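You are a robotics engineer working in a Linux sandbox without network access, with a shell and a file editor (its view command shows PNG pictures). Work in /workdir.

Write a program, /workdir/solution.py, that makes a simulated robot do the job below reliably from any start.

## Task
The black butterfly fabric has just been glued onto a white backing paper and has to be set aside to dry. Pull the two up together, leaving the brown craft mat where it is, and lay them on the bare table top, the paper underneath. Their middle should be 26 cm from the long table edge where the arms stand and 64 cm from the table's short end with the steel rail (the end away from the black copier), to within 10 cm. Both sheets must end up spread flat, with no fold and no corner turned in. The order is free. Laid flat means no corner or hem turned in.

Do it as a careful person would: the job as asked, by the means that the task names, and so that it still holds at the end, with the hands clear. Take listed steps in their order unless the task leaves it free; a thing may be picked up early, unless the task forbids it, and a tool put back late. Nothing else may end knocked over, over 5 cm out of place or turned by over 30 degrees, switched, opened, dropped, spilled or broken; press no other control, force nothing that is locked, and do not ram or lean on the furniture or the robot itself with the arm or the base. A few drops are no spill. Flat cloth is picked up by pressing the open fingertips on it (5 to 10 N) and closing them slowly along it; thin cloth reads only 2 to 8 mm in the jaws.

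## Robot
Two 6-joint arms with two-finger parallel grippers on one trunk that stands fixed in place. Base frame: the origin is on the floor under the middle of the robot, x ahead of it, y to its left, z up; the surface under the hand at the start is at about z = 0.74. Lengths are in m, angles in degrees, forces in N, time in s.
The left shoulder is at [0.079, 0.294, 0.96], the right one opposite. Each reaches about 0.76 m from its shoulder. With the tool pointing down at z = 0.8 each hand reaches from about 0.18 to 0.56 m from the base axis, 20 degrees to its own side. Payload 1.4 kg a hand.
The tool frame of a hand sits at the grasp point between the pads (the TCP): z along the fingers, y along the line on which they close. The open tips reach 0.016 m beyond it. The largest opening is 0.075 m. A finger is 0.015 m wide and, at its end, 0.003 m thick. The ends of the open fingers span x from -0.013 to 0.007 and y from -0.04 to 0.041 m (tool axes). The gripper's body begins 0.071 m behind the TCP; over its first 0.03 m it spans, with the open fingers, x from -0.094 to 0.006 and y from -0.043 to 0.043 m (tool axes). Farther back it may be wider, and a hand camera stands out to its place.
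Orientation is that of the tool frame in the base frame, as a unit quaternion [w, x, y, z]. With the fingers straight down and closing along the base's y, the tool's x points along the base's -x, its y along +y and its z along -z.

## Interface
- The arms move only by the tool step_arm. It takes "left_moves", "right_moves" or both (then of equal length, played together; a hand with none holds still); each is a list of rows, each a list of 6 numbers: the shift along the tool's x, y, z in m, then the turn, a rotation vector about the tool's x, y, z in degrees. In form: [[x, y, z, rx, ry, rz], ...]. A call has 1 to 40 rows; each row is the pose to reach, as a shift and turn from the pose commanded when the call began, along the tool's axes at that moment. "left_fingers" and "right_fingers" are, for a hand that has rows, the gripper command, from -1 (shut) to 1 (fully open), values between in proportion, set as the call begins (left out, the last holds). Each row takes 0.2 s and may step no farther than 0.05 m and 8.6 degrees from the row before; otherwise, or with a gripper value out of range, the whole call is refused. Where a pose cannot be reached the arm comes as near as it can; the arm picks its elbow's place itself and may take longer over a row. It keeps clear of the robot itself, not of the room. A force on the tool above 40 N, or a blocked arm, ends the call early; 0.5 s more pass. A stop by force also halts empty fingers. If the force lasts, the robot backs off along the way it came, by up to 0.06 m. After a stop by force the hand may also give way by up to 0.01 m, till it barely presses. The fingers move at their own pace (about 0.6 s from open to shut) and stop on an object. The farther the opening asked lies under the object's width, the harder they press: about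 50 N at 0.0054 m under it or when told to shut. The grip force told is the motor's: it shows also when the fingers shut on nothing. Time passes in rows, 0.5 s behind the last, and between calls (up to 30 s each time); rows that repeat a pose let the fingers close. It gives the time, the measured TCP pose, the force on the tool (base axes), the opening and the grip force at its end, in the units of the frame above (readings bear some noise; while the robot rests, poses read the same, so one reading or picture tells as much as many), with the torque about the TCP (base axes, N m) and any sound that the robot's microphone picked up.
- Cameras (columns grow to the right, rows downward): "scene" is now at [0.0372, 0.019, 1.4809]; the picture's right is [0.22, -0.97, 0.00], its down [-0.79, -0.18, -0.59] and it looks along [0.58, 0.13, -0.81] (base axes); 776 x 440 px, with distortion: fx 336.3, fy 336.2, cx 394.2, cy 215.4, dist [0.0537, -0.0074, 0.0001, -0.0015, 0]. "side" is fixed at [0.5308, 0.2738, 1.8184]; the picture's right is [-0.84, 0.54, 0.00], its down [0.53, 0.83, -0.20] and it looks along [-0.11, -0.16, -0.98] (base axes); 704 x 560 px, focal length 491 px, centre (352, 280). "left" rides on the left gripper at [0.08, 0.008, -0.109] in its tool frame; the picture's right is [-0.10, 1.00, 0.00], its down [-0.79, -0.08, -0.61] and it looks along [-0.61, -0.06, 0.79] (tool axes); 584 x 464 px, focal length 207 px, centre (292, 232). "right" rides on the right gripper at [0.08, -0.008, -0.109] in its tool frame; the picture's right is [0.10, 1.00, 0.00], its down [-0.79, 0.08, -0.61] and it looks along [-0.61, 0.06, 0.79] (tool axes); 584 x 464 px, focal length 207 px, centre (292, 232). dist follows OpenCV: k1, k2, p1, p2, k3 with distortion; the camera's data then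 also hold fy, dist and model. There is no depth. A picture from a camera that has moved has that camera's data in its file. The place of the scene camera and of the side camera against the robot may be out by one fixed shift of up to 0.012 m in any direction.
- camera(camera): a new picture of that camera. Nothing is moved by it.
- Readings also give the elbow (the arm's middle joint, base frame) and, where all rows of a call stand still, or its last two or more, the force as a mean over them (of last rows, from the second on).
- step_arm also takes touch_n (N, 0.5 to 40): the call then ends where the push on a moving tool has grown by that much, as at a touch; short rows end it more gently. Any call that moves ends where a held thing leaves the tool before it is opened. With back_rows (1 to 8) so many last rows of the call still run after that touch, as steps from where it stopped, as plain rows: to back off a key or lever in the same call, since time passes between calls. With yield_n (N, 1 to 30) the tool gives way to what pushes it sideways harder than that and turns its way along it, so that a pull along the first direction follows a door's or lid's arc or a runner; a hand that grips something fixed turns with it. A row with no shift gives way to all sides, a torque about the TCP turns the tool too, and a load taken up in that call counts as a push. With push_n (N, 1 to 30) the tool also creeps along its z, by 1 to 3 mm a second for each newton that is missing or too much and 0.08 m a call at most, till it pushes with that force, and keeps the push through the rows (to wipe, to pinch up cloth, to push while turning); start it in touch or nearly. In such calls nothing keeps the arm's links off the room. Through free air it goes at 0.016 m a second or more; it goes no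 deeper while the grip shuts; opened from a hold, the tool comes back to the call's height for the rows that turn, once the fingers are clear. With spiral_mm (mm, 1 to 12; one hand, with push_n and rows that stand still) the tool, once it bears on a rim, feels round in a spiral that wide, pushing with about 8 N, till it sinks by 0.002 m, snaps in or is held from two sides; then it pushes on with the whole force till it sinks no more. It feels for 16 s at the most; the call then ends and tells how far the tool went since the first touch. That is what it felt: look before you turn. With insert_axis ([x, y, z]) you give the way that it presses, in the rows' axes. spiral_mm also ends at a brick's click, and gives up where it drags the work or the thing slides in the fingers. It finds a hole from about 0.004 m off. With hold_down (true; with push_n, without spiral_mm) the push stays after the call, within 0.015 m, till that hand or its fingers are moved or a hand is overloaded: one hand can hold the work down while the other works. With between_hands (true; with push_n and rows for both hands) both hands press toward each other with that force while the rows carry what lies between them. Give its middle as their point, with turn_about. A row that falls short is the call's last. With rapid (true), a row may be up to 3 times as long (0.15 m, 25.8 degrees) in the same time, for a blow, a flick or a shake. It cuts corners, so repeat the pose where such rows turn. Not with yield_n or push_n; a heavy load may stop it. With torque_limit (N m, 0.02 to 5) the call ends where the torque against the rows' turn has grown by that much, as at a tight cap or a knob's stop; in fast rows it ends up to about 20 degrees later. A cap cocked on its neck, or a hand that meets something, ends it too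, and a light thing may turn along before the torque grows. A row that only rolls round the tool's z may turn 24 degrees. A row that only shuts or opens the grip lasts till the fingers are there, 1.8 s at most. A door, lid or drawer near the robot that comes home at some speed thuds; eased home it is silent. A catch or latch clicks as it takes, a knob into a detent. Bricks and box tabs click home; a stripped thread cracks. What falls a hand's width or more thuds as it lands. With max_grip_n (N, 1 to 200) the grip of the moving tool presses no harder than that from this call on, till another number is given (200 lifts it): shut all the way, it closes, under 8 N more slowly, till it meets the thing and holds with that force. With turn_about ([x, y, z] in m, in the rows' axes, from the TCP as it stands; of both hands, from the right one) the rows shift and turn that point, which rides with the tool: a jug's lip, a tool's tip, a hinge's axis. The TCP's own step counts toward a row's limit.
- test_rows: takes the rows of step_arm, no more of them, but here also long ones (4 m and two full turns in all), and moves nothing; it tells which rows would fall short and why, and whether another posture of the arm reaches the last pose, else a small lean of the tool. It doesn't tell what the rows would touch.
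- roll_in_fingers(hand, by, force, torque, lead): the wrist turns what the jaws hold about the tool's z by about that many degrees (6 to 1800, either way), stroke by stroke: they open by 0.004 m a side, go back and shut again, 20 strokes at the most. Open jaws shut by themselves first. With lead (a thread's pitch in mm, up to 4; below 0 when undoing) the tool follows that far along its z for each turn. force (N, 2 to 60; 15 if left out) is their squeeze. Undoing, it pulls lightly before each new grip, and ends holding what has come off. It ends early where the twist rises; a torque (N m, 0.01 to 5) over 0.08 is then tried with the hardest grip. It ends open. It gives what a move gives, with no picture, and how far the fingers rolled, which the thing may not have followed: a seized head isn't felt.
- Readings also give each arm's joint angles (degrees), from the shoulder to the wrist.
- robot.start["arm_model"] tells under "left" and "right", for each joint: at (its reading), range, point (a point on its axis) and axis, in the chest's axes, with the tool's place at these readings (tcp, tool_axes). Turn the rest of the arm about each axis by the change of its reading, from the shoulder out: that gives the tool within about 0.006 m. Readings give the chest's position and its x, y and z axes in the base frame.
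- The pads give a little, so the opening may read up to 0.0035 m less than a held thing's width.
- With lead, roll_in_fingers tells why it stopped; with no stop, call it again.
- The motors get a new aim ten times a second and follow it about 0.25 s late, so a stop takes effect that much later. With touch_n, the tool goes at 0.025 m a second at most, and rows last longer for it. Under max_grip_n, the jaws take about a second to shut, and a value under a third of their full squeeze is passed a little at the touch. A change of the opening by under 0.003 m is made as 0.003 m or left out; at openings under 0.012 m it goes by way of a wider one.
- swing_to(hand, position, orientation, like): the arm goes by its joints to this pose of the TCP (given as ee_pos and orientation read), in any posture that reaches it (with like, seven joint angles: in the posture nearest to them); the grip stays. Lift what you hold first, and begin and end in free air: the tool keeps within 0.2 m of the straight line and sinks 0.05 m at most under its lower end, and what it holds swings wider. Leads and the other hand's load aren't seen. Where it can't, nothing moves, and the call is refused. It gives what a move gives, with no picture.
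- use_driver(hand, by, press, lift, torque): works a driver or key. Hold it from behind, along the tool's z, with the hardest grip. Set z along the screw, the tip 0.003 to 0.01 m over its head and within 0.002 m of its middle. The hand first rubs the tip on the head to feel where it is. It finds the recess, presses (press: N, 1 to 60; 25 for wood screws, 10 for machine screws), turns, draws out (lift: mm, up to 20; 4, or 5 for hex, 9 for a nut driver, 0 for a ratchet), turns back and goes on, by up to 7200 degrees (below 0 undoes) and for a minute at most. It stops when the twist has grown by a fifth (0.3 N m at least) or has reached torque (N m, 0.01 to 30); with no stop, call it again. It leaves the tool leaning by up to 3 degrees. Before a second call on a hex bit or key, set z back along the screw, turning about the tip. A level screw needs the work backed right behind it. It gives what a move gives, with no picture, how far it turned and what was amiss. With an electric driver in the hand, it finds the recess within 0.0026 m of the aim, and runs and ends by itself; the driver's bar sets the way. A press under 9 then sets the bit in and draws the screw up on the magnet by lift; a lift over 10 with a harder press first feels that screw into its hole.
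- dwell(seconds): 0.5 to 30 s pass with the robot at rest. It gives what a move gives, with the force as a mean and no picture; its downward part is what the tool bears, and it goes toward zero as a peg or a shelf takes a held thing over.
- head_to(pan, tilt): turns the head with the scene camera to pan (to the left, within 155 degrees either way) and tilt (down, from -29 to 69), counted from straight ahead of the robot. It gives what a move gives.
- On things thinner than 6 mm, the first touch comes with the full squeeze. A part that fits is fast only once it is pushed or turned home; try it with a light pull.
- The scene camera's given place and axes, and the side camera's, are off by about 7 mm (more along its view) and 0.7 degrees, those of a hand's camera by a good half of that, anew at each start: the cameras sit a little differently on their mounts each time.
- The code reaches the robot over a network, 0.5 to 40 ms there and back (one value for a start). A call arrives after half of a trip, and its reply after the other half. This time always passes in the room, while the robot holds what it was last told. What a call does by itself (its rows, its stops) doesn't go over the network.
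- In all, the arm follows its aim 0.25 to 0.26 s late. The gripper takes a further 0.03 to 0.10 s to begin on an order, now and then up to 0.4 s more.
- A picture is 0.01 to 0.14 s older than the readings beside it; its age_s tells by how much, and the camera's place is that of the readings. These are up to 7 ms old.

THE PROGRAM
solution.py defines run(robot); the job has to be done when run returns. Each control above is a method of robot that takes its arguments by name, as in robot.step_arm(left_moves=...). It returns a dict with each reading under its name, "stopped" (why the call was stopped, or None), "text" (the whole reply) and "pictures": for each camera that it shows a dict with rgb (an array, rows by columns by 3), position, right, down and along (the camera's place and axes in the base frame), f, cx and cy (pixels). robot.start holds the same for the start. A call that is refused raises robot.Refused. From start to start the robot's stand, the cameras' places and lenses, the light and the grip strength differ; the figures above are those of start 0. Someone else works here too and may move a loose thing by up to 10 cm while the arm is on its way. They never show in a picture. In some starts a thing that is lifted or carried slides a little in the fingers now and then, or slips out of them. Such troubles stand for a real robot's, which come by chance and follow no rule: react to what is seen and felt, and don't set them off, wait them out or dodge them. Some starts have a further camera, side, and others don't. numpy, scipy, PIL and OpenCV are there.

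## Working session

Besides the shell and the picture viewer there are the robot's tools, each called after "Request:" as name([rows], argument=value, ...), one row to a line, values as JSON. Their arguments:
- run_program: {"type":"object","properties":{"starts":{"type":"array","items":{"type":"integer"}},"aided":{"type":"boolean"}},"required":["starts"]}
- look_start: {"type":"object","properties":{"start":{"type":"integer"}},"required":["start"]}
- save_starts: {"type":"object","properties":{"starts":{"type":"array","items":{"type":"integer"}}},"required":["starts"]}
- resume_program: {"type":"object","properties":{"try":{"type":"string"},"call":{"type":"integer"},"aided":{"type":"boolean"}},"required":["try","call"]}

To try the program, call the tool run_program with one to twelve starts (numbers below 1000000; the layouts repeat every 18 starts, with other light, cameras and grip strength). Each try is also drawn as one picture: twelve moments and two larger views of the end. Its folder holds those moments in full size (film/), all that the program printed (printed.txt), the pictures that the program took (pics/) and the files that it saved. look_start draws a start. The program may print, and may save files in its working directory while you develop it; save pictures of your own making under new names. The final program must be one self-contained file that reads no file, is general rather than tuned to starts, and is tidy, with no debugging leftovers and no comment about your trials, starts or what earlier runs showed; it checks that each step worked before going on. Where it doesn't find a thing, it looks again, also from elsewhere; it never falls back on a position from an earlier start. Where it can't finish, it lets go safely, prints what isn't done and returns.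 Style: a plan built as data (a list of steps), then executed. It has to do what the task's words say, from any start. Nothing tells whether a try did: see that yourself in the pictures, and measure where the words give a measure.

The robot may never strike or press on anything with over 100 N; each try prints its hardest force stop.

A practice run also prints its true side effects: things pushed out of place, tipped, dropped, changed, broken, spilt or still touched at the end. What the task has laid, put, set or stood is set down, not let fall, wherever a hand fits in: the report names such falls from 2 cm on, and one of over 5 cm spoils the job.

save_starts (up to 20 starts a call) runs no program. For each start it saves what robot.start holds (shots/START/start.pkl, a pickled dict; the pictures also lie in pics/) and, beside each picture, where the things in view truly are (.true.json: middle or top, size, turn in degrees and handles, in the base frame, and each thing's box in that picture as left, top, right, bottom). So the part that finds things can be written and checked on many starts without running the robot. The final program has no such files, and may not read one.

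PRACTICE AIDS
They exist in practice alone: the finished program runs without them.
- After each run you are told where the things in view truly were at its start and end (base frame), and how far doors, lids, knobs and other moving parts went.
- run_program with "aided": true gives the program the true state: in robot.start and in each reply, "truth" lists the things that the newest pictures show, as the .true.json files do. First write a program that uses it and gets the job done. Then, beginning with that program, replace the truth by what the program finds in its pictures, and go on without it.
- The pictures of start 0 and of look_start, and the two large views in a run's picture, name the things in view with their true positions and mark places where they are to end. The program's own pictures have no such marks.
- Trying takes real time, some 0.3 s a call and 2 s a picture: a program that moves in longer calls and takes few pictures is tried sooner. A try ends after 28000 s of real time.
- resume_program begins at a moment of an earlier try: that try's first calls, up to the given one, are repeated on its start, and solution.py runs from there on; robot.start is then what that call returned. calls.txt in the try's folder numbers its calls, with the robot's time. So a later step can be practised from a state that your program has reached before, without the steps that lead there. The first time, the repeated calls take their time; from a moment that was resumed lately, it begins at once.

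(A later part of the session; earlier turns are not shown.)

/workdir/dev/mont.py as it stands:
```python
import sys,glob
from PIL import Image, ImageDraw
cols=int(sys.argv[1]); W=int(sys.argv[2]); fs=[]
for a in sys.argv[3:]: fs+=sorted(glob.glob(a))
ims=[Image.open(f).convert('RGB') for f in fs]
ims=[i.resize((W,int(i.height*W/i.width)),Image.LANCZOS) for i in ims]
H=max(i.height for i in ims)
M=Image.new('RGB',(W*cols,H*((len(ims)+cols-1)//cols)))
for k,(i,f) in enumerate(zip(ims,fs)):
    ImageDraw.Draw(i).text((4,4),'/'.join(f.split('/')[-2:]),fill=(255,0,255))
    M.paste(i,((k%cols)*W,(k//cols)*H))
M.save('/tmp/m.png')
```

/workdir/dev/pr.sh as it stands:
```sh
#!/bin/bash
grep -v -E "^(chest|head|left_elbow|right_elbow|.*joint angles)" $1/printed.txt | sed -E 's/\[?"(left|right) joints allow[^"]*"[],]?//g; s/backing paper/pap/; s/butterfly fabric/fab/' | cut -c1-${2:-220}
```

Request:
run_program(starts=[3,6,9,12,15,0], aided=true)

```text
start 3: the program ran to its end; ended at 80 s after 80 calls; force stops 0; side effects: none; picture: runs/012_start3/film.png
truly, at the start (base frame, m): backing paper middle [0.41, -0.216, 0.74], its own corners [[0.567, -0.042, 0.74], [0.253, -0.042, 0.74], [0.253, -0.39, 0.74], [0.567, -0.39, 0.74]], 100% lying open; craft table gluing end top [0.51, 0.26, 0.74], turned -180.0 degrees; butterfly fabric middle [0.41, -0.213, 0.741], its own corners [[0.567, -0.042, 0.741], [0.253, -0.042, 0.741], [0.253, -0.384, 0.741], [0.567, -0.384, 0.741]], 100% lying open; craft mat middle [0.438, -0.205, 0.74], its own corners [[0.623, 0.048, 0.74], [0.245, 0.042, 0.74], [0.253, -0.458, 0.74], [0.631, -0.452, 0.74]], 100% lying open
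truly, at the end (base frame, m): backing paper middle [0.45, 0.09, 0.744], its own corners [[0.551, 0.281, 0.774], [0.27, 0.23, 0.74], [0.333, -0.112, 0.74], [0.64, -0.045, 0.74]], 99% lying open; craft table gluing end top [0.51, 0.26, 0.74], turned -180.0 degrees; butterfly fabric middle [0.449, 0.092, 0.745], its own corners [[0.55, 0.28, 0.774], [0.27, 0.23, 0.741], [0.332, -0.107, 0.741], [0.638, -0.039, 0.741]], 98% lying open; square acrylic block middle [0.448, -0.586, 0.744], turned -153.0 degrees; plastic spoon middle [0.412, -0.59, 0.746], turned 23.0 degrees; measuring spoon middle [0.535, -0.567, 0.747], turned -39.0 degrees; daisy trim strand middle [0.569, -0.534, 0.755], turned -9.0 degrees; stirring stick middle [0.571, -0.528, 0.742], turned -154.0 degrees; lace daisy middle [0.589, -0.537, 0.75], turned to -0.0 degrees (shut -100.0, open 100.0); lace daisy middle [0.396, -0.634, 0.75], turned to 0.0 degrees (shut -100.0, open 100.0); craft mat middle [0.438, -0.205, 0.74], its own corners [[0.624, 0.048, 0.74], [0.246, 0.043, 0.74], [0.253, -0.457, 0.74], [0.631, -0.452, 0.74]], 100% lying open; lace daisy middle [0.382, -0.65, 0.75], turned to 0.0 degrees (shut -100.0, open 100.0); lace daisy middle [0.61, -0.539, 0.75], turned to -0.0 degrees (shut -100.0, open 100.0); lace daisy middle [0.526, -0.625, 0.75], turned to -0.0 degrees (shut -100.0, open 100.0); lace daisy middle [0.547, -0.627, 0.75], turned to 0.0 degrees (shut -100.0, open 100.0); lace daisy middle [0.63, -0.541, 0.75], turned to 0.0 degrees (shut -100.0, open 100.0)
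truly, parts that move: lace daisy turns from -100 (shut) to 100 (open) degrees: -0 at the start, -0 to -0 on the way, -0 at the end; lace daisy turns from -100 (shut) to 100 (open) degrees: -0 at the start, -0 to -0 on the way, -0 at the end; lace daisy turns from -100 (shut) to 100 (open) degrees: -0 at the start, -0 to -0 on the way, -0 at the end; lace daisy turns from -100 (shut) to 100 (open) degrees: 0 at the start, 0 to 0 on the way, 0 at the end; lace daisy turns from -100 (shut) to 100 (open) degrees: 0 at the start, 0 to 0 on the way, 0 at the end; lace daisy turns from -100 (shut) to 100 (open) degrees: -0 at the start, -0 to -0 on the way, -0 at the end; lace daisy turns from -100 (shut) to 100 (open) degrees: 0 at the start, 0 to 0 on the way, 0 at the end; lace daisy turns from -100 (shut) to 100 (open) degrees: 0 at the start, 0 to 0 on the way, 0 at the end
.043, 0.74], [0.253, -0.457, 0.74], [0.631, -0.452, 0.74]] top 0.74 open 1.0
## above t=74.7 stop=None
     left p=[0.4764, 0.2253, 0.7934] z=[-0.01, 0.007, -1.0] y=[0.999, 0.042, -0.01] F=[4.7, -0.9, -1.4] M=[-0.01, 0.04, 0.0] w=0.0 g=40.0
     right p=[0.4115, -0.4263, 0.8446] z=[-0.014, -0.0, -1.0] y=[-0.002, 1.0, 0.0] F=[0.6, -0.8, -0.7] M=[-0.02, 0.01, -0.03] w=0.0 g=37.2 ["left joints allow a turn about the tool's z of: [40.0, -200.0]"]
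## above t=75.7 stop=None
     left p=[0.4757, 0.2234, 0.7765] z=[0.014, 0.006, -1.0] y=[0.999, 0.045, 0.014] F=[-1.7, 0.7, 2.3] M=[-0.02, 0.01, -0.03] w=0.0 g=40.6
     right p=[0.4115, -0.4264, 0.8447] z=[-0.014, -0.0, -1.0] y=[-0.002, 1.0, 0.0] F=[1.4, -1.0, -0.7] M=[-0.02, -0.04, -0.04] w=0.0 g=36.8 ["left joints allow a turn about the tool's z of: [40.0, -200.0]"]
## push t=78.2 stop=None
     left p=[0.4754, 0.2244, 0.7554] z=[0.014, 0.014, -1.0] y=[0.999, 0.045, 0.014] F=[-3.4, 1.1, 9.2] M=[-0.07, 0.06, -0.05] w=0.0 g=40.3
     right p=[0.4115, -0.4263, 0.8447] z=[-0.014, -0.0, -1.0] y=[-0.002, 1.0, 0.0] F=[1.6, 0.3, -0.9] M=[-0.04, 0.02, 0.0] w=0.0 g=37.2 ["left joints allow a turn about the tool's z of: [40.0, -200.0]"]
    T pressed backing paper [0.452, 0.089, 0.744] [[0.555, 0.276, 0.776], [0.274, 0.232, 0.74], [0.331, -0.111, 0.74], [0.639, -0.049, 0.74]] top 0.776 open 0.99
    T pressed butterfly fabric [0.451, 0.091, 0.745] [[0.555, 0.275, 0.776], [0.274, 0.232, 0.741], [0.33, -0.106, 0.741], [0.638, -0.043, 0.741]] top 0.776 open 0.98
    T pressed craft mat [0.438, -0.205, 0.74] [[0.624, 0.048, 0.74], [0.246, 0.043, 0.74], [0.253, -0.457, 0.74], [0.631, -0.452, 0.74]] top 0.74 open 1.0
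## up t=79.5 stop=None
     left p=[0.4721, 0.226, 0.8287] z=[-0.01, 0.021, -1.0] y=[0.999, 0.045, -0.009] F=[-1.4, 0.9, -1.1] M=[0.03, -0.05, 0.02] w=0.0 g=40.5
     right p=[0.4116, -0.4263, 0.8448] z=[-0.012, -0.0, -1.0] y=[-0.002, 1.0, 0.0] F=[0.6, -1.0, -0.8] M=[-0.03, 0.01, 0.0] w=0.0 g=36.7 ["left joints allow a turn about the tool's z of: [40.0, -200.0]"]
    T end backing paper [0.45, 0.09, 0.744] [[0.551, 0.281, 0.774], [0.27, 0.23, 0.74], [0.333, -0.112, 0.74], [0.64, -0.045, 0.74]] top 0.774 open 0.99
    T end butterfly fabric [0.449, 0.092, 0.745] [[0.55, 0.28, 0.774], [0.27, 0.23, 0.741], [0.332, -0.107, 0.741], [0.638, -0.039, 0.741]] top 0.774 open 0.98
    T end craft mat [0.438, -0.205, 0.74] [[0.624, 0.048, 0.74], [0.246, 0.043, 0.74], [0.253, -0.457, 0.74], [0.631, -0.452, 0.74]] top 0.74 open 1.0

start 6: the program ran to its end; ended at 73 s after 78 calls; force stops 0; side effects: none; picture: runs/012_start6/film.png
truly, at the start (base frame, m): backing paper middle [0.41, -0.216, 0.74], its own corners [[0.567, -0.042, 0.74], [0.253, -0.042, 0.74], [0.253, -0.39, 0.74], [0.567, -0.39, 0.74]], 100% lying open; craft table gluing end top [0.51, 0.26, 0.74], turned 180.0 degrees; butterfly fabric middle [0.41, -0.213, 0.741], its own corners [[0.567, -0.042, 0.741], [0.253, -0.042, 0.741], [0.253, -0.384, 0.741], [0.567, -0.384, 0.741]], 100% lying open; craft mat middle [0.438, -0.205, 0.74], its own corners [[0.623, 0.048, 0.74], [0.245, 0.042, 0.74], [0.253, -0.458, 0.74], [0.631, -0.452, 0.74]], 100% lying open
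truly, at the end (base frame, m): backing paper middle [0.487, 0.101, 0.745], its own corners [[0.569, 0.309, 0.769], [0.292, 0.221, 0.741], [0.393, -0.112, 0.74], [0.69, -0.012, 0.74]], 99% lying open; craft table gluing end top [0.51, 0.26, 0.74], turned 180.0 degrees; butterfly fabric middle [0.487, 0.104, 0.746], its own corners [[0.569, 0.309, 0.77], [0.303, 0.217, 0.741], [0.391, -0.106, 0.741], [0.689, -0.006, 0.741]], 97% lying open; square acrylic block middle [0.448, -0.586, 0.744], turned -153.0 degrees; plastic spoon middle [0.412, -0.591, 0.746], turned 23.0 degrees; measuring spoon middle [0.535, -0.567, 0.747], turned -39.0 degrees; daisy trim strand middle [0.568, -0.534, 0.755], turned -9.0 degrees; stirring stick middle [0.571, -0.528, 0.742], turned -154.0 degrees; lace daisy middle [0.395, -0.634, 0.75], turned to 0.0 degrees (shut -100.0, open 100.0); lace daisy middle [0.589, -0.537, 0.75], turned to -0.0 degrees (shut -100.0, open 100.0); lace daisy middle [0.382, -0.65, 0.75], turned to 0.0 degrees (shut -100.0, open 100.0); lace daisy middle [0.61, -0.539, 0.75], turned to -0.0 degrees (shut -100.0, open 100.0); lace daisy middle [0.526, -0.625, 0.75], turned to -0.0 degrees (shut -100.0, open 100.0); craft mat middle [0.439, -0.205, 0.74], its own corners [[0.626, 0.046, 0.74], [0.248, 0.044, 0.74], [0.252, -0.456, 0.74], [0.63, -0.453, 0.74]], 100% lying open; lace daisy middle [0.547, -0.627, 0.75], turned to 0.0 degrees (shut -100.0, open 100.0); lace daisy middle [0.372, -0.668, 0.75], turned to 0.0 degrees (shut -100.0, open 100.0)
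truly, parts that move: lace daisy turns from -100 (shut) to 100 (open) degrees: -0 at the start, -0 to -0 on the way, -0 at the end; lace daisy turns from -100 (shut) to 100 (open) degrees: -0 at the start, -0 to -0 on the way, -0 at the end; lace daisy turns from -100 (shut) to 100 (open) degrees: -0 at the start, -0 to -0 on the way, -0 at the end; lace daisy turns from -100 (shut) to 100 (open) degrees: 0 at the start, 0 to 0 on the way, 0 at the end; lace daisy turns from -100 (shut) to 100 (open) degrees: 0 at the start, 0 to 0 on the way, 0 at the end; lace daisy turns from -100 (shut) to 100 (open) degrees: -0 at the start, -0 to -0 on the way, -0 at the end; lace daisy turns from -100 (shut) to 100 (open) degrees: 0 at the start, 0 to 0 on the way, 0 at the end; lace daisy turns from -100 (shut) to 100 (open) degrees: 0 at the start, 0 to 0 on the way, 0 at the end
252, -0.456, 0.74], [0.63, -0.454, 0.74]] top 0.74 open 1.0
## above t=68.3 stop=None
     left p=[0.4748, 0.2292, 0.7913] z=[-0.004, 0.001, -1.0] y=[0.998, 0.068, -0.004] F=[5.3, -0.9, -1.6] M=[-0.02, 0.0, -0.03] w=0.0 g=41.5
     right p=[0.4148, -0.4269, 0.845] z=[-0.004, -0.006, -1.0] y=[-0.004, 1.0, -0.006] F=[0.7, -1.3, -1.7] M=[-0.07, -0.04, -0.03] w=0.0 g=41.8 ["left joints allow a turn about the tool's z of: [40.0, -190.0]"]
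## above t=69.2 stop=None
     left p=[0.4734, 0.2274, 0.778] z=[0.018, 0.008, -1.0] y=[0.998, 0.066, 0.019] F=[0.6, 1.0, 1.7] M=[-0.03, 0.05, 0.0] w=0.0 g=40.8
     right p=[0.4149, -0.4269, 0.845] z=[-0.004, -0.006, -1.0] y=[-0.004, 1.0, -0.006] F=[1.2, 0.5, -0.8] M=[-0.06, 0.02, -0.02] w=0.0 g=41.9 ["left joints allow a turn about the tool's z of: [40.0, -190.0]"]
## push t=71.7 stop=None
     left p=[0.4744, 0.2278, 0.7562] z=[0.022, 0.018, -1.0] y=[0.997, 0.068, 0.023] F=[-5.6, 2.1, 8.7] M=[-0.12, 0.05, -0.08] w=0.0 g=41.6
     right p=[0.4149, -0.4269, 0.8451] z=[-0.004, -0.006, -1.0] y=[-0.004, 1.0, -0.006] F=[1.0, 0.2, -1.2] M=[-0.06, -0.04, -0.04] w=0.0 g=41.9 ["left joints allow a turn about the tool's z of: [40.0, -190.0]"]
    T pressed backing paper [0.49, 0.101, 0.748] [[0.575, 0.307, 0.777], [0.3, 0.227, 0.744], [0.39, -0.108, 0.74], [0.69, -0.015, 0.74]] top 0.777 open 0.98
    T pressed butterfly fabric [0.49, 0.104, 0.749] [[0.574, 0.307, 0.777], [0.31, 0.222, 0.744], [0.389, -0.103, 0.741], [0.688, -0.01, 0.741]] top 0.777 open 0.96
    T pressed craft mat [0.439, -0.205, 0.74] [[0.626, 0.047, 0.74], [0.248, 0.044, 0.74], [0.252, -0.456, 0.74], [0.63, -0.453, 0.74]] top 0.74 open 1.0
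## up t=73.0 stop=None
     left p=[0.4715, 0.2294, 0.83] z=[-0.001, 0.023, -1.0] y=[0.998, 0.069, 0.001] F=[5.9, -1.5, -1.7] M=[0.03, -0.01, -0.05] w=0.0 g=41.5
     right p=[0.415, -0.4269, 0.8452] z=[-0.004, -0.006, -1.0] y=[-0.004, 1.0, -0.006] F=[0.7, 0.3, -0.8] M=[-0.05, -0.01, -0.06] w=0.0 g=41.8 ["left joints allow a turn about the tool's z of: [40.0, -190.0]"]
    T end backing paper [0.487, 0.101, 0.745] [[0.569, 0.309, 0.77], [0.292, 0.221, 0.741], [0.393, -0.112, 0.74], [0.69, -0.012, 0.74]] top 0.77 open 0.99
    T end butterfly fabric [0.487, 0.104, 0.746] [[0.569, 0.309, 0.77], [0.303, 0.217, 0.741], [0.391, -0.106, 0.741], [0.689, -0.006, 0.741]] top 0.77 open 0.97
    T end craft mat [0.439, -0.205, 0.74] [[0.626, 0.046, 0.74], [0.248, 0.044, 0.74], [0.252, -0.456, 0.74], [0.63, -0.453, 0.74]] top 0.74 open 1.0

start 9: the program ran to its end; ended at 78 s after 76 calls; force stops 0; side effects: none; picture: runs/012_start9/film.png
truly, at the start (base frame, m): backing paper middle [0.41, -0.216, 0.74], its own corners [[0.567, -0.042, 0.74], [0.253, -0.042, 0.74], [0.253, -0.39, 0.74], [0.567, -0.39, 0.74]], 100% lying open; craft table gluing end top [0.51, 0.26, 0.74], turned 180.0 degrees; butterfly fabric middle [0.41, -0.213, 0.741], its own corners [[0.567, -0.042, 0.741], [0.253, -0.042, 0.741], [0.253, -0.384, 0.741], [0.567, -0.384, 0.741]], 100% lying open; craft mat middle [0.438, -0.205, 0.74], its own corners [[0.623, 0.048, 0.74], [0.245, 0.042, 0.74], [0.253, -0.458, 0.74], [0.631, -0.452, 0.74]], 100% lying open
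truly, at the end (base frame, m): backing paper middle [0.44, -0.022, 0.744], its own corners [[0.561, 0.172, 0.758], [0.266, 0.128, 0.743], [0.311, -0.217, 0.74], [0.622, -0.168, 0.74]], 100% lying open; craft table gluing end top [0.51, 0.26, 0.74], turned 180.0 degrees; butterfly fabric middle [0.44, -0.019, 0.744], its own corners [[0.561, 0.172, 0.758], [0.266, 0.128, 0.744], [0.31, -0.211, 0.741], [0.621, -0.163, 0.741]], 100% lying open; square acrylic block middle [0.448, -0.586, 0.744], turned -153.0 degrees; plastic spoon middle [0.412, -0.591, 0.746], turned 23.0 degrees; measuring spoon middle [0.535, -0.567, 0.747], turned -39.0 degrees; daisy trim strand middle [0.568, -0.534, 0.755], turned -9.0 degrees; stirring stick middle [0.571, -0.528, 0.742], turned -154.0 degrees; lace daisy middle [0.589, -0.537, 0.75], turned to -0.0 degrees (shut -100.0, open 100.0); lace daisy middle [0.395, -0.634, 0.75], turned to 0.0 degrees (shut -100.0, open 100.0); craft mat middle [0.439, -0.205, 0.74], its own corners [[0.626, 0.046, 0.74], [0.248, 0.043, 0.74], [0.252, -0.457, 0.74], [0.63, -0.454, 0.74]], 100% lying open; lace daisy middle [0.382, -0.65, 0.75], turned to 0.0 degrees (shut -100.0, open 100.0); lace daisy middle [0.526, -0.625, 0.75], turned to -0.0 degrees (shut -100.0, open 100.0); lace daisy middle [0.547, -0.627, 0.75], turned to 0.0 degrees (shut -100.0, open 100.0); lace daisy middle [0.372, -0.668, 0.75], turned to 0.0 degrees (shut -100.0, open 100.0); long acrylic block middle [0.31, -0.649, 0.746], turned -166.0 degrees
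truly, parts that move: lace daisy turns from -100 (shut) to 100 (open) degrees: -0 at the start, -0 to -0 on the way, -0 at the end; lace daisy turns from -100 (shut) to 100 (open) degrees: 0 at the start, 0 to 0 on the way, 0 at the end; lace daisy turns from -100 (shut) to 100 (open) degrees: -0 at the start, -0 to -0 on the way, -0 at the end; lace daisy turns from -100 (shut) to 100 (open) degrees: -0 at the start, -0 to -0 on the way, -0 at the end; lace daisy turns from -100 (shut) to 100 (open) degrees: 0 at the start, 0 to 0 on the way, 0 at the end; lace daisy turns from -100 (shut) to 100 (open) degrees: -0 at the start, -0 to -0 on the way, -0 at the end; lace daisy turns from -100 (shut) to 100 (open) degrees: 0 at the start, 0 to 0 on the way, 0 at the end; lace daisy turns from -100 (shut) to 100 (open) degrees: 0 at the start, 0 to 0 on the way, 0 at the end
7, 0.74], [0.63, -0.454, 0.74]] top 0.74 open 1.0
## above t=72.3 stop=None
     left p=[0.4677, 0.1107, 0.7959] z=[-0.027, 0.022, -0.999] y=[0.999, -0.029, -0.027] F=[5.4, -2.7, -0.3] M=[0.0, 0.02, -0.01] w=0.0 g=41.7
     right p=[0.4102, -0.4243, 0.8446] z=[-0.008, 0.004, -1.0] y=[-0.004, 1.0, 0.004] F=[-0.2, 0.0, -0.4] M=[0.01, 0.02, -0.01] w=0.0 g=42.0 ["left joints allow a turn about the tool's z of: [50.0, -180.0]"]
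## above t=73.2 stop=None
     left p=[0.4656, 0.109, 0.7758] z=[-0.022, 0.032, -0.999] y=[0.999, -0.038, -0.023] F=[-0.6, 0.7, 0.9] M=[-0.03, 0.01, -0.02] w=0.0 g=41.7
     right p=[0.4102, -0.4243, 0.8446] z=[-0.008, 0.004, -1.0] y=[-0.004, 1.0, 0.004] F=[0.4, 1.1, -0.1] M=[0.01, 0.0, 0.0] w=0.0 g=41.7 ["left joints allow a turn about the tool's z of: [50.0, -180.0]"]
## push t=75.7 stop=None
     left p=[0.4643, 0.1104, 0.7559] z=[-0.022, 0.04, -0.999] y=[0.999, -0.038, -0.023] F=[-2.0, 2.0, 7.9] M=[-0.06, -0.02, -0.07] w=0.0 g=41.6
     right p=[0.4102, -0.4243, 0.8447] z=[-0.008, 0.004, -1.0] y=[-0.004, 1.0, 0.004] F=[0.5, 0.8, 0.6] M=[-0.02, 0.03, -0.01] w=0.0 g=41.9 ["left joints allow a turn about the tool's z of: [50.0, -180.0]"]
    T pressed backing paper [0.442, -0.025, 0.744] [[0.567, 0.168, 0.753], [0.271, 0.129, 0.744], [0.309, -0.216, 0.74], [0.62, -0.175, 0.74]] top 0.762 open 1.0
    T pressed butterfly fabric [0.442, -0.022, 0.744] [[0.567, 0.167, 0.753], [0.271, 0.129, 0.744], [0.308, -0.211, 0.741], [0.62, -0.169, 0.741]] top 0.762 open 1.0
    T pressed craft mat [0.439, -0.205, 0.74] [[0.626, 0.046, 0.74], [0.248, 0.043, 0.74], [0.253, -0.457, 0.74], [0.63, -0.454, 0.74]] top 0.74 open 1.0
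## up t=77.1 stop=None
     left p=[0.4615, 0.113, 0.8278] z=[-0.04, 0.05, -0.998] y=[0.998, -0.037, -0.042] F=[-0.8, -0.6, -1.7] M=[-0.02, -0.05, 0.0] w=0.0 g=41.7
     right p=[0.4102, -0.4243, 0.8447] z=[-0.008, 0.004, -1.0] y=[-0.004, 1.0, 0.004] F=[0.3, 1.0, 0.6] M=[0.03, -0.03, 0.01] w=0.0 g=41.7 ["left joints allow a turn about the tool's z of: [50.0, -180.0]"]
    T end backing paper [0.44, -0.022, 0.744] [[0.561, 0.172, 0.758], [0.266, 0.128, 0.744], [0.311, -0.217, 0.74], [0.622, -0.168, 0.74]] top 0.762 open 1.0
    T end butterfly fabric [0.44, -0.019, 0.744] [[0.561, 0.172, 0.758], [0.266, 0.128, 0.744], [0.31, -0.211, 0.741], [0.621, -0.163, 0.741]] top 0.763 open 1.0
    T end craft mat [0.439, -0.205, 0.74] [[0.626, 0.046, 0.74], [0.248, 0.043, 0.74], [0.252, -0.457, 0.74], [0.63, -0.454, 0.74]] top 0.74 open 1.0

start 12: the program ran to its end; ended at 54 s after 52 calls; force stops 0; side effects: none; picture: runs/012_start12/film.png
truly, at the start (base frame, m): backing paper middle [0.41, -0.216, 0.74], its own corners [[0.567, -0.042, 0.74], [0.253, -0.042, 0.74], [0.253, -0.39, 0.74], [0.567, -0.39, 0.74]], 100% lying open; craft table gluing end top [0.51, 0.26, 0.74], turned 180.0 degrees; butterfly fabric middle [0.41, -0.213, 0.741], its own corners [[0.567, -0.042, 0.741], [0.253, -0.042, 0.741], [0.253, -0.384, 0.741], [0.567, -0.384, 0.741]], 100% lying open; craft mat middle [0.438, -0.205, 0.74], its own corners [[0.623, 0.048, 0.74], [0.245, 0.042, 0.74], [0.253, -0.458, 0.74], [0.631, -0.452, 0.74]], 100% lying open; glue spreader middle [0.673, -0.338, 0.744], turned -172.0 degrees
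truly, at the end (base frame, m): backing paper middle [0.433, -0.03, 0.741], its own corners [[0.6, 0.133, 0.74], [0.29, 0.155, 0.74], [0.264, -0.192, 0.74], [0.577, -0.214, 0.74]], 100% lying open; craft table gluing end top [0.51, 0.26, 0.74], turned 180.0 degrees; butterfly fabric middle [0.433, -0.027, 0.742], its own corners [[0.599, 0.13, 0.741], [0.29, 0.155, 0.741], [0.264, -0.187, 0.741], [0.577, -0.209, 0.741]], 100% lying open; square acrylic block middle [0.448, -0.586, 0.744], turned -153.0 degrees; plastic spoon middle [0.412, -0.591, 0.746], turned 23.0 degrees; measuring spoon middle [0.535, -0.567, 0.747], turned -39.0 degrees; daisy trim strand middle [0.568, -0.534, 0.755], turned -9.0 degrees; stirring stick middle [0.571, -0.528, 0.742], turned -154.0 degrees; lace daisy middle [0.395, -0.634, 0.75], turned to 0.0 degrees (shut -100.0, open 100.0); lace daisy middle [0.589, -0.537, 0.75], turned to -0.0 degrees (shut -100.0, open 100.0); lace daisy middle [0.382, -0.65, 0.75], turned to 0.0 degrees (shut -100.0, open 100.0); lace daisy middle [0.61, -0.539, 0.75], turned to -0.0 degrees (shut -100.0, open 100.0); craft mat middle [0.44, -0.205, 0.74], its own corners [[0.627, 0.046, 0.74], [0.249, 0.044, 0.74], [0.252, -0.456, 0.74], [0.63, -0.454, 0.74]], 100% lying open; lace daisy middle [0.526, -0.625, 0.75], turned to -0.0 degrees (shut -100.0, open 100.0); lace daisy middle [0.547, -0.627, 0.75], turned to 0.0 degrees (shut -100.0, open 100.0); lace daisy middle [0.372, -0.668, 0.75], turned to 0.0 degrees (shut -100.0, open 100.0)
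truly, parts that move: lace daisy turns from -100 (shut) to 100 (open) degrees: -0 at the start, -0 to -0 on the way, -0 at the end; lace daisy turns from -100 (shut) to 100 (open) degrees: -0 at the start, -0 to -0 on the way, -0 at the end; lace daisy turns from -100 (shut) to 100 (open) degrees: -0 at the start, -0 to -0 on the way, -0 at the end; lace daisy turns from -100 (shut) to 100 (open) degrees: 0 at the start, 0 to 0 on the way, 0 at the end; lace daisy turns from -100 (shut) to 100 (open) degrees: 0 at the start, 0 to 0 on the way, 0 at the end; lace daisy turns from -100 (shut) to 100 (open) degrees: -0 at the start, -0 to -0 on the way, -0 at the end; lace daisy turns from -100 (shut) to 100 (open) degrees: -0 at the start, -0 to -0 on the way, -0 at the end; lace daisy turns from -100 (shut) to 100 (open) degrees: 0 at the start, 0 to 0 on the way, 0 at the end
[-0.04, -0.002, -0.999] y=[0.998, -0.04, -0.04] F=[-1.9, -0.6, 14.1] M=[-0.11, -0.11, -0.08] w=0.0749 g=0.1
     right p=[0.4112, -0.427, 0.847] z=[-0.004, -0.002, -1.0] y=[-0.0, 1.0, -0.002] F=[0.0, 0.2, -1.3] M=[-0.03, -0.01, -0.04] w=0.0 g=39.2 ["left joints allow a turn about the tool's z of: [50.0, -190.0]"]
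## close0.056 turn=-0.18 t=52.2 stop=None
     left p=[0.4599, 0.1053, 0.7546] z=[-0.04, -0.002, -0.999] y=[0.998, -0.04, -0.04] F=[1.0, -2.2, 13.2] M=[-0.07, 0.21, -0.01] w=0.0557 g=2.2
     right p=[0.4112, -0.427, 0.847] z=[-0.004, -0.002, -1.0] y=[-0.0, 1.0, -0.002] F=[0.7, 0.6, -0.4] M=[-0.02, -0.02, 0.0] w=0.0 g=38.2 ["left joints allow a turn about the tool's z of: [50.0, -190.0]"]
    T close backing paper [0.433, -0.028, 0.743] [[0.595, 0.135, 0.74], [0.301, 0.157, 0.74], [0.263, -0.188, 0.74], [0.576, -0.212, 0.74]] top 0.763 open 0.99
    T close butterfly fabric [0.433, -0.026, 0.744] [[0.59, 0.131, 0.741], [0.301, 0.157, 0.741], [0.263, -0.183, 0.741], [0.576, -0.206, 0.741]] top 0.763 open 0.99
    T close craft mat [0.44, -0.205, 0.74] [[0.627, 0.046, 0.74], [0.249, 0.044, 0.74], [0.252, -0.456, 0.74], [0.63, -0.454, 0.74]] top 0.74 open 1.0
    T hump backing paper [0.433, -0.028, 0.743] [[0.595, 0.135, 0.74], [0.301, 0.157, 0.74], [0.263, -0.188, 0.74], [0.576, -0.212, 0.74]] top 0.763 open 0.99
    T hump butterfly fabric [0.433, -0.026, 0.744] [[0.59, 0.131, 0.741], [0.301, 0.157, 0.741], [0.263, -0.183, 0.741], [0.576, -0.206, 0.741]] top 0.763 open 0.99
    T hump craft mat [0.44, -0.205, 0.74] [[0.627, 0.046, 0.74], [0.249, 0.044, 0.74], [0.252, -0.456, 0.74], [0.63, -0.454, 0.74]] top 0.74 open 1.0
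## up t=53.5 stop=None
     left p=[0.4488, 0.1104, 0.779] z=[-0.085, 0.013, -0.996] y=[0.996, -0.039, -0.085] F=[0.1, -0.4, -3.1] M=[0.04, -0.02, 0.03] w=0.0554 g=0.1
     right p=[0.4112, -0.427, 0.847] z=[-0.004, -0.002, -1.0] y=[-0.0, 1.0, -0.002] F=[1.2, -0.3, -0.7] M=[-0.09, -0.03, -0.06] w=0.0 g=39.1 ["left joints allow a turn about the tool's z of: [50.0, -190.0]"]
    T rest backing paper [0.433, -0.03, 0.741] [[0.6, 0.133, 0.74], [0.29, 0.155, 0.74], [0.264, -0.192, 0.74], [0.577, -0.214, 0.74]] top 0.75 open 1.0
    T rest butterfly fabric [0.433, -0.027, 0.742] [[0.599, 0.13, 0.741], [0.29, 0.155, 0.741], [0.264, -0.187, 0.741], [0.577, -0.209, 0.741]] top 0.751 open 1.0
    T rest craft mat [0.44, -0.205, 0.74] [[0.627, 0.046, 0.74], [0.249, 0.044, 0.74], [0.252, -0.456, 0.74], [0.63, -0.454, 0.74]] top 0.74 open 1.0

start 15: the program ran to its end; ended at 75 s after 76 calls; force stops 0; side effects: none; picture: runs/012_start15/film.png
truly, at the start (base frame, m): backing paper middle [0.41, -0.216, 0.74], its own corners [[0.567, -0.042, 0.74], [0.253, -0.042, 0.74], [0.253, -0.39, 0.74], [0.567, -0.39, 0.74]], 100% lying open; craft table gluing end top [0.51, 0.26, 0.74], turned 180.0 degrees; butterfly fabric middle [0.41, -0.213, 0.741], its own corners [[0.567, -0.042, 0.741], [0.253, -0.042, 0.741], [0.253, -0.384, 0.741], [0.567, -0.384, 0.741]], 100% lying open; craft mat middle [0.438, -0.205, 0.74], its own corners [[0.623, 0.048, 0.74], [0.245, 0.042, 0.74], [0.253, -0.458, 0.74], [0.631, -0.452, 0.74]], 100% lying open
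truly, at the end (base frame, m): backing paper middle [0.456, 0.071, 0.742], its own corners [[0.62, 0.238, 0.751], [0.328, 0.222, 0.758], [0.289, -0.093, 0.74], [0.603, -0.109, 0.74]], 98% lying open; craft table gluing end top [0.51, 0.26, 0.74], turned 180.0 degrees; butterfly fabric middle [0.456, 0.074, 0.743], its own corners [[0.62, 0.238, 0.751], [0.329, 0.222, 0.758], [0.29, -0.087, 0.741], [0.603, -0.103, 0.741]], 98% lying open; square acrylic block middle [0.448, -0.586, 0.744], turned -153.0 degrees; plastic spoon middle [0.412, -0.591, 0.746], turned 23.0 degrees; measuring spoon middle [0.535, -0.567, 0.747], turned -39.0 degrees; daisy trim strand middle [0.568, -0.534, 0.755], turned -9.0 degrees; stirring stick middle [0.571, -0.528, 0.742], turned -154.0 degrees; lace daisy middle [0.395, -0.634, 0.75], turned to 0.0 degrees (shut -100.0, open 100.0); lace daisy middle [0.589, -0.537, 0.75], turned to -0.0 degrees (shut -100.0, open 100.0); lace daisy middle [0.382, -0.65, 0.75], turned to 0.0 degrees (shut -100.0, open 100.0); lace daisy middle [0.61, -0.539, 0.75], turned to -0.0 degrees (shut -100.0, open 100.0); lace daisy middle [0.526, -0.625, 0.75], turned to -0.0 degrees (shut -100.0, open 100.0); craft mat middle [0.439, -0.205, 0.74], its own corners [[0.625, 0.047, 0.74], [0.247, 0.043, 0.74], [0.252, -0.457, 0.74], [0.63, -0.453, 0.74]], 100% lying open; lace daisy middle [0.547, -0.627, 0.75], turned to 0.0 degrees (shut -100.0, open 100.0); lace daisy middle [0.372, -0.668, 0.75], turned to 0.0 degrees (shut -100.0, open 100.0)
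truly, parts that move: lace daisy turns from -100 (shut) to 100 (open) degrees: -0 at the start, -0 to -0 on the way, -0 at the end; lace daisy turns from -100 (shut) to 100 (open) degrees: -0 at the start, -0 to -0 on the way, -0 at the end; lace daisy turns from -100 (shut) to 100 (open) degrees: -0 at the start, -0 to -0 on the way, -0 at the end; lace daisy turns from -100 (shut) to 100 (open) degrees: 0 at the start, 0 to 0 on the way, 0 at the end; lace daisy turns from -100 (shut) to 100 (open) degrees: 0 at the start, 0 to 0 on the way, 0 at the end; lace daisy turns from -100 (shut) to 100 (open) degrees: -0 at the start, -0 to -0 on the way, -0 at the end; lace daisy turns from -100 (shut) to 100 (open) degrees: 0 at the start, 0 to 0 on the way, 0 at the end; lace daisy turns from -100 (shut) to 100 (open) degrees: 0 at the start, 0 to 0 on the way, 0 at the end
, 0.74], [0.63, -0.453, 0.74]] top 0.74 open 1.0
## above t=70.3 stop=None
     left p=[0.3643, 0.1873, 0.7973] z=[0.076, 0.052, -0.996] y=[0.723, -0.691, 0.019] F=[-0.2, 0.5, 2.0] M=[0.06, 0.06, 0.01] w=0.0 g=40.8
     right p=[0.4133, -0.4252, 0.8476] z=[0.004, 0.004, -1.0] y=[-0.002, 1.0, 0.004] F=[0.8, -0.5, -1.2] M=[-0.06, -0.03, -0.04] w=0.0 g=37.8 ["left joints allow a turn about the tool's z of: [10.0, -230.0]"]
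## above t=71.2 stop=None
     left p=[0.3569, 0.1871, 0.7642] z=[0.066, 0.058, -0.996] y=[0.717, -0.697, 0.007] F=[0.0, 0.5, 1.8] M=[-0.01, 0.01, 0.0] w=0.0 g=41.6
     right p=[0.4133, -0.4252, 0.8476] z=[0.004, 0.004, -1.0] y=[-0.002, 1.0, 0.004] F=[0.6, -0.4, -1.4] M=[-0.04, 0.03, -0.01] w=0.0 g=38.1 ["left joints allow a turn about the tool's z of: [10.0, -230.0]"]
## push t=73.7 stop=None
     left p=[0.3618, 0.1879, 0.7561] z=[0.086, 0.069, -0.994] y=[0.717, -0.697, 0.014] F=[-3.1, 1.2, 11.9] M=[-0.1, 0.14, -0.05] w=0.0 g=41.7
     right p=[0.4133, -0.4252, 0.8477] z=[0.004, 0.004, -1.0] y=[-0.002, 1.0, 0.004] F=[0.2, 0.1, -1.5] M=[-0.03, 0.0, -0.03] w=0.0 g=38.6 ["left joints allow a turn about the tool's z of: [10.0, -230.0]"]
    T pressed backing paper [0.462, 0.065, 0.743] [[0.63, 0.227, 0.757], [0.341, 0.217, 0.761], [0.291, -0.095, 0.74], [0.605, -0.119, 0.74]] top 0.765 open 0.98
    T pressed butterfly fabric [0.462, 0.068, 0.743] [[0.63, 0.227, 0.757], [0.341, 0.216, 0.761], [0.292, -0.089, 0.741], [0.605, -0.113, 0.741]] top 0.766 open 0.98
    T pressed craft mat [0.439, -0.205, 0.74] [[0.625, 0.047, 0.74], [0.247, 0.043, 0.74], [0.252, -0.457, 0.74], [0.63, -0.453, 0.74]] top 0.74 open 1.0
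## up t=75.0 stop=None
     left p=[0.3556, 0.1911, 0.8373] z=[0.056, 0.073, -0.996] y=[0.716, -0.698, -0.011] F=[0.9, -1.4, -2.6] M=[0.06, -0.07, -0.02] w=0.0 g=41.4
     right p=[0.4133, -0.4252, 0.8477] z=[0.004, 0.004, -1.0] y=[-0.002, 1.0, 0.004] F=[-0.4, -0.6, -0.4] M=[-0.04, -0.05, -0.01] w=0.0 g=38.4 ["left joints allow a turn about the tool's z of: [10.0, -230.0]"]
    T end backing paper [0.456, 0.071, 0.742] [[0.62, 0.238, 0.751], [0.328, 0.222, 0.758], [0.289, -0.093, 0.74], [0.603, -0.109, 0.74]] top 0.766 open 0.98
    T end butterfly fabric [0.456, 0.074, 0.743] [[0.62, 0.238, 0.751], [0.329, 0.222, 0.758], [0.29, -0.087, 0.741], [0.603, -0.103, 0.741]] top 0.767 open 0.98
    T end craft mat [0.439, -0.205, 0.74] [[0.625, 0.047, 0.74], [0.247, 0.043, 0.74], [0.252, -0.457, 0.74], [0.63, -0.453, 0.74]] top 0.74 open 1.0

start 0: the program ran to its end; ended at 62 s after 69 calls; force stops 0; side effects: none; picture: runs/012_start0/film.png
truly, at the start (base frame, m): backing paper middle [0.41, -0.216, 0.74], its own corners [[0.567, -0.042, 0.74], [0.253, -0.042, 0.74], [0.253, -0.39, 0.74], [0.567, -0.39, 0.74]], 100% lying open; craft table gluing end top [0.51, 0.26, 0.74], turned 180.0 degrees; butterfly fabric middle [0.41, -0.213, 0.741], its own corners [[0.567, -0.042, 0.741], [0.253, -0.042, 0.741], [0.253, -0.384, 0.741], [0.567, -0.384, 0.741]], 100% lying open; craft mat middle [0.438, -0.205, 0.74], its own corners [[0.623, 0.048, 0.74], [0.245, 0.042, 0.74], [0.253, -0.458, 0.74], [0.631, -0.452, 0.74]], 100% lying open
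truly, at the end (base frame, m): backing paper middle [0.451, 0.084, 0.743], its own corners [[0.582, 0.27, 0.746], [0.276, 0.235, 0.752], [0.319, -0.109, 0.74], [0.63, -0.065, 0.74]], 99% lying open; craft table gluing end top [0.51, 0.26, 0.74], turned 180.0 degrees; butterfly fabric middle [0.45, 0.086, 0.743], its own corners [[0.582, 0.27, 0.747], [0.276, 0.235, 0.752], [0.318, -0.103, 0.741], [0.629, -0.06, 0.741]], 99% lying open; square acrylic block middle [0.448, -0.586, 0.744], turned -153.0 degrees; plastic spoon middle [0.412, -0.591, 0.746], turned 23.0 degrees; measuring spoon middle [0.535, -0.567, 0.747], turned -39.0 degrees; daisy trim strand middle [0.568, -0.534, 0.755], turned -9.0 degrees; stirring stick middle [0.571, -0.528, 0.742], turned -154.0 degrees; lace daisy middle [0.589, -0.537, 0.75], turned to -0.0 degrees (shut -100.0, open 100.0); lace daisy middle [0.395, -0.634, 0.75], turned to 0.0 degrees (shut -100.0, open 100.0); lace daisy middle [0.382, -0.65, 0.75], turned to 0.0 degrees (shut -100.0, open 100.0); lace daisy middle [0.61, -0.539, 0.75], turned to -0.0 degrees (shut -100.0, open 100.0); lace daisy middle [0.526, -0.625, 0.75], turned to -0.0 degrees (shut -100.0, open 100.0); lace daisy middle [0.547, -0.627, 0.75], turned to 0.0 degrees (shut -100.0, open 100.0); craft mat middle [0.437, -0.185, 0.74], its own corners [[0.626, 0.065, 0.74], [0.248, 0.065, 0.74], [0.248, -0.435, 0.74], [0.626, -0.435, 0.74]], 100% lying open; lace daisy middle [0.372, -0.668, 0.75], turned to 0.0 degrees (shut -100.0, open 100.0)
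truly, parts that move: lace daisy turns from -100 (shut) to 100 (open) degrees: 0 at the start, 0 to 0 on the way, 0 at the end; lace daisy turns from -100 (shut) to 100 (open) degrees: -0 at the start, -0 to -0 on the way, -0 at the end; lace daisy turns from -100 (shut) to 100 (open) degrees: 0 at the start, 0 to 0 on the way, 0 at the end; lace daisy turns from -100 (shut) to 100 (open) degrees: -0 at the start, -0 to -0 on the way, -0 at the end; lace daisy turns from -100 (shut) to 100 (open) degrees: -0 at the start, -0 to -0 on the way, -0 at the end; lace daisy turns from -100 (shut) to 100 (open) degrees: 0 at the start, 0 to 0 on the way, 0 at the end; lace daisy turns from -100 (shut) to 100 (open) degrees: 0 at the start, 0 to 0 on the way, 0 at the end; lace daisy turns from -100 (shut) to 100 (open) degrees: 0 at the start, 0 to 0 on the way, 0 at the end
74], [0.248, -0.435, 0.74], [0.626, -0.435, 0.74]] top 0.74 open 1.0
## above t=56.8 stop=None
     left p=[0.4526, 0.191, 0.7919] z=[0.036, -0.036, -0.999] y=[-0.087, 0.995, -0.039] F=[5.6, -1.1, -0.7] M=[-0.02, 0.04, 0.02] w=0.0 g=38.1
     right p=[0.4121, -0.4259, 0.8452] z=[-0.004, 0.0, -1.0] y=[0.0, 1.0, 0.0] F=[0.8, -0.2, -1.3] M=[-0.04, -0.03, -0.02] w=0.0 g=36.5 ["left joints allow a turn about the tool's z of: [140.0, -100.0]"]
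## above t=57.7 stop=None
     left p=[0.4574, 0.1901, 0.7765] z=[0.066, -0.047, -0.997] y=[-0.088, 0.995, -0.053] F=[-0.3, -0.3, 2.5] M=[0.02, 0.03, 0.01] w=0.0 g=38.0
     right p=[0.4121, -0.4259, 0.8452] z=[-0.004, 0.0, -1.0] y=[0.0, 1.0, 0.0] F=[0.6, -0.7, -1.4] M=[-0.05, -0.02, -0.03] w=0.0 g=36.9 ["left joints allow a turn about the tool's z of: [140.0, -100.0]"]
## push t=60.2 stop=None
     left p=[0.4565, 0.1897, 0.7571] z=[0.054, -0.046, -0.997] y=[-0.087, 0.995, -0.05] F=[-5.8, 1.6, 9.1] M=[0.07, 0.0, -0.03] w=0.0 g=37.3
     right p=[0.4122, -0.4259, 0.8453] z=[-0.004, 0.0, -1.0] y=[0.0, 1.0, 0.0] F=[0.5, -0.3, 0.3] M=[-0.06, -0.02, -0.04] w=0.0 g=36.4 ["left joints allow a turn about the tool's z of: [140.0, -100.0]"]
    T pressed backing paper [0.457, 0.081, 0.745] [[0.595, 0.262, 0.76], [0.292, 0.238, 0.78], [0.316, -0.105, 0.74], [0.628, -0.076, 0.74]] top 0.78 open 0.99
    T pressed butterfly fabric [0.456, 0.084, 0.746] [[0.595, 0.262, 0.76], [0.292, 0.238, 0.78], [0.315, -0.099, 0.741], [0.628, -0.07, 0.741]] top 0.78 open 0.99
    T pressed craft mat [0.437, -0.185, 0.74] [[0.626, 0.065, 0.74], [0.248, 0.065, 0.74], [0.248, -0.435, 0.74], [0.626, -0.435, 0.74]] top 0.74 open 1.0
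## up t=61.5 stop=None
     left p=[0.453, 0.1906, 0.8303] z=[0.036, -0.04, -0.999] y=[-0.087, 0.995, -0.043] F=[0.6, -0.5, -2.1] M=[0.02, -0.01, -0.03] w=0.0 g=38.0
     right p=[0.4122, -0.4259, 0.8453] z=[-0.004, 0.0, -1.0] y=[0.0, 1.0, 0.0] F=[0.9, 0.5, -1.2] M=[-0.02, 0.02, -0.03] w=0.0 g=36.8 ["left joints allow a turn about the tool's z of: [140.0, -100.0]"]
    T end backing paper [0.451, 0.084, 0.743] [[0.582, 0.27, 0.746], [0.276, 0.235, 0.752], [0.319, -0.109, 0.74], [0.63, -0.065, 0.74]] top 0.763 open 0.99
    T end butterfly fabric [0.45, 0.086, 0.743] [[0.582, 0.27, 0.747], [0.276, 0.235, 0.752], [0.318, -0.103, 0.741], [0.629, -0.06, 0.741]] top 0.763 open 0.99
    T end craft mat [0.437, -0.185, 0.74] [[0.626, 0.065, 0.74], [0.248, 0.065, 0.74], [0.248, -0.435, 0.74], [0.626, -0.435, 0.74]] top 0.74 open 1.0
```

```bash
cd /workdir; for s in 3 6 9 12 15 0; do echo "== $s"; grep -E "T (hump|rest|closed|lift|spread|spread2|end) backing" runs/012_start$s/printed.txt | sed -E 's/ +/ /g; s/backing paper//; s/, /,/g'; done; python3 dev/mont.py 3 520 'runs/012_start3/x*_end_left.png' 'runs/012_start6/x*_end_left.png' 'runs/012_start9/x*_end_left.png' 'runs/012_start15/x*_end_left.png' 'runs/012_start0/x*_end_left.png' 'runs/012_start12/x*_rest_left.png'
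```

```text
== 3
 T closed  [0.448,-0.031,0.749] [[0.553,0.119,0.801],[0.325,0.143,0.773],[0.289,-0.198,0.74],[0.603,-0.197,0.74]] top 0.801 open 0.91
 T lift  [0.455,0.02,0.786] [[0.538,0.205,0.767],[0.328,0.176,0.747],[0.326,-0.162,0.74],[0.629,-0.102,0.74]] top 0.847 open 0.83
 T spread  [0.456,0.087,0.745] [[0.564,0.276,0.774],[0.282,0.233,0.74],[0.332,-0.111,0.74],[0.641,-0.054,0.74]] top 0.774 open 0.99
 T spread2  [0.452,0.089,0.744] [[0.555,0.278,0.775],[0.273,0.231,0.74],[0.332,-0.111,0.74],[0.639,-0.048,0.74]] top 0.775 open 0.99
 T end  [0.45,0.09,0.744] [[0.551,0.281,0.774],[0.27,0.23,0.74],[0.333,-0.112,0.74],[0.64,-0.045,0.74]] top 0.774 open 0.99
== 6
 T closed  [0.475,-0.013,0.75] [[0.55,0.185,0.775],[0.311,0.126,0.756],[0.366,-0.214,0.74],[0.669,-0.133,0.74]] top 0.784 open 0.93
 T lift  [0.465,0.044,0.79] [[0.536,0.237,0.822],[0.3,0.167,0.784],[0.363,-0.147,0.74],[0.661,-0.048,0.74]] top 0.848 open 0.85
 T spread  [0.487,0.097,0.745] [[0.578,0.301,0.763],[0.302,0.228,0.741],[0.381,-0.11,0.74],[0.683,-0.027,0.74]] top 0.768 open 0.98
 T spread2  [0.492,0.098,0.745] [[0.582,0.304,0.767],[0.302,0.224,0.742],[0.391,-0.111,0.74],[0.692,-0.022,0.74]] top 0.767 open 0.99
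 T end  [0.487,0.101,0.745] [[0.569,0.309,0.77],[0.292,0.221,0.741],[0.393,-0.112,0.74],[0.69,-0.012,0.74]] top 0.77 open 0.99
== 9
 T closed  [0.451,-0.022,0.75] [[0.55,0.136,0.802],[0.32,0.15,0.757],[0.297,-0.195,0.74],[0.611,-0.186,0.74]] top 0.802 open 0.91
 T spread  [0.45,-0.026,0.745] [[0.582,0.16,0.752],[0.289,0.136,0.743],[0.309,-0.212,0.74],[0.621,-0.184,0.74]] top 0.765 open 0.99
 T spread2  [0.442,-0.025,0.743] [[0.567,0.168,0.751],[0.271,0.129,0.746],[0.309,-0.216,0.74],[0.62,-0.175,0.74]] top 0.761 open 1.0
 T end  [0.44,-0.022,0.744] [[0.561,0.172,0.758],[0.266,0.128,0.744],[0.311,-0.217,0.74],[0.622,-0.168,0.74]] top 0.762 open 1.0
== 12
 T hump  [0.444,-0.037,0.741] [[0.607,0.13,0.74],[0.297,0.144,0.74],[0.279,-0.203,0.74],[0.593,-0.217,0.74]] top 0.748 open 1.0
 T rest  [0.44,-0.035,0.74] [[0.598,0.138,0.74],[0.284,0.141,0.74],[0.281,-0.207,0.74],[0.595,-0.21,0.74]] top 0.74 open 1.0
 T hump  [0.437,-0.033,0.742] [[0.597,0.136,0.74],[0.292,0.147,0.74],[0.274,-0.2,0.74],[0.588,-0.211,0.74]] top 0.756 open 1.0
 T rest  [0.436,-0.033,0.74] [[0.598,0.136,0.74],[0.284,0.145,0.74],[0.274,-0.202,0.74],[0.588,-0.211,0.74]] top 0.744 open 1.0
 T hump  [0.433,-0.028,0.743] [[0.595,0.135,0.74],[0.301,0.157,0.74],[0.263,-0.188,0.74],[0.576,-0.212,0.74]] top 0.763 open 0.99
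 T rest  [0.433,-0.03,0.741] [[0.6,0.133,0.74],[0.29,0.155,0.74],[0.264,-0.192,0.74],[0.577,-0.214,0.74]] top 0.75 open 1.0
== 15
 T closed  [0.429,-0.035,0.745] [[0.587,0.133,0.769],[0.325,0.093,0.74],[0.264,-0.2,0.74],[0.578,-0.211,0.74]] top 0.772 open 0.94
 T lift  [0.395,0.018,0.772] [[0.577,0.156,0.798],[0.313,0.138,0.828],[0.21,-0.123,0.744],[0.521,-0.165,0.74]] top 0.861 open 0.83
 T spread  [0.443,0.073,0.742] [[0.607,0.239,0.75],[0.321,0.221,0.741],[0.275,-0.091,0.74],[0.589,-0.107,0.74]] top 0.766 open 0.98
 T spread2  [0.459,0.066,0.742] [[0.626,0.231,0.75],[0.335,0.216,0.745],[0.291,-0.096,0.74],[0.604,-0.115,0.74]] top 0.766 open 0.98
 T end  [0.456,0.071,0.742] [[0.62,0.238,0.751],[0.328,0.222,0.758],[0.289,-0.093,0.74],[0.603,-0.109,0.74]] top 0.766 open 0.98
== 0
 T closed  [0.448,-0.019,0.744] [[0.595,0.135,0.742],[0.307,0.15,0.74],[0.294,-0.19,0.74],[0.608,-0.183,0.74]] top 0.771 open 0.91
 T lift  [0.434,0.033,0.772] [[0.585,0.173,0.807],[0.289,0.181,0.823],[0.276,-0.125,0.74],[0.59,-0.126,0.74]] top 0.843 open 0.83
 T spread  [0.455,0.088,0.743] [[0.596,0.266,0.746],[0.289,0.249,0.751],[0.313,-0.096,0.74],[0.626,-0.07,0.74]] top 0.764 open 0.99
 T spread2  [0.456,0.08,0.743] [[0.595,0.259,0.746],[0.289,0.238,0.752],[0.316,-0.107,0.74],[0.629,-0.077,0.74]] top 0.763 open 0.99
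 T end  [0.451,0.084,0.743] [[0.582,0.27,0.746],[0.276,0.235,0.752],[0.319,-0.109,0.74],[0.63,-0.065,0.74]] top 0.763 open 0.99
```

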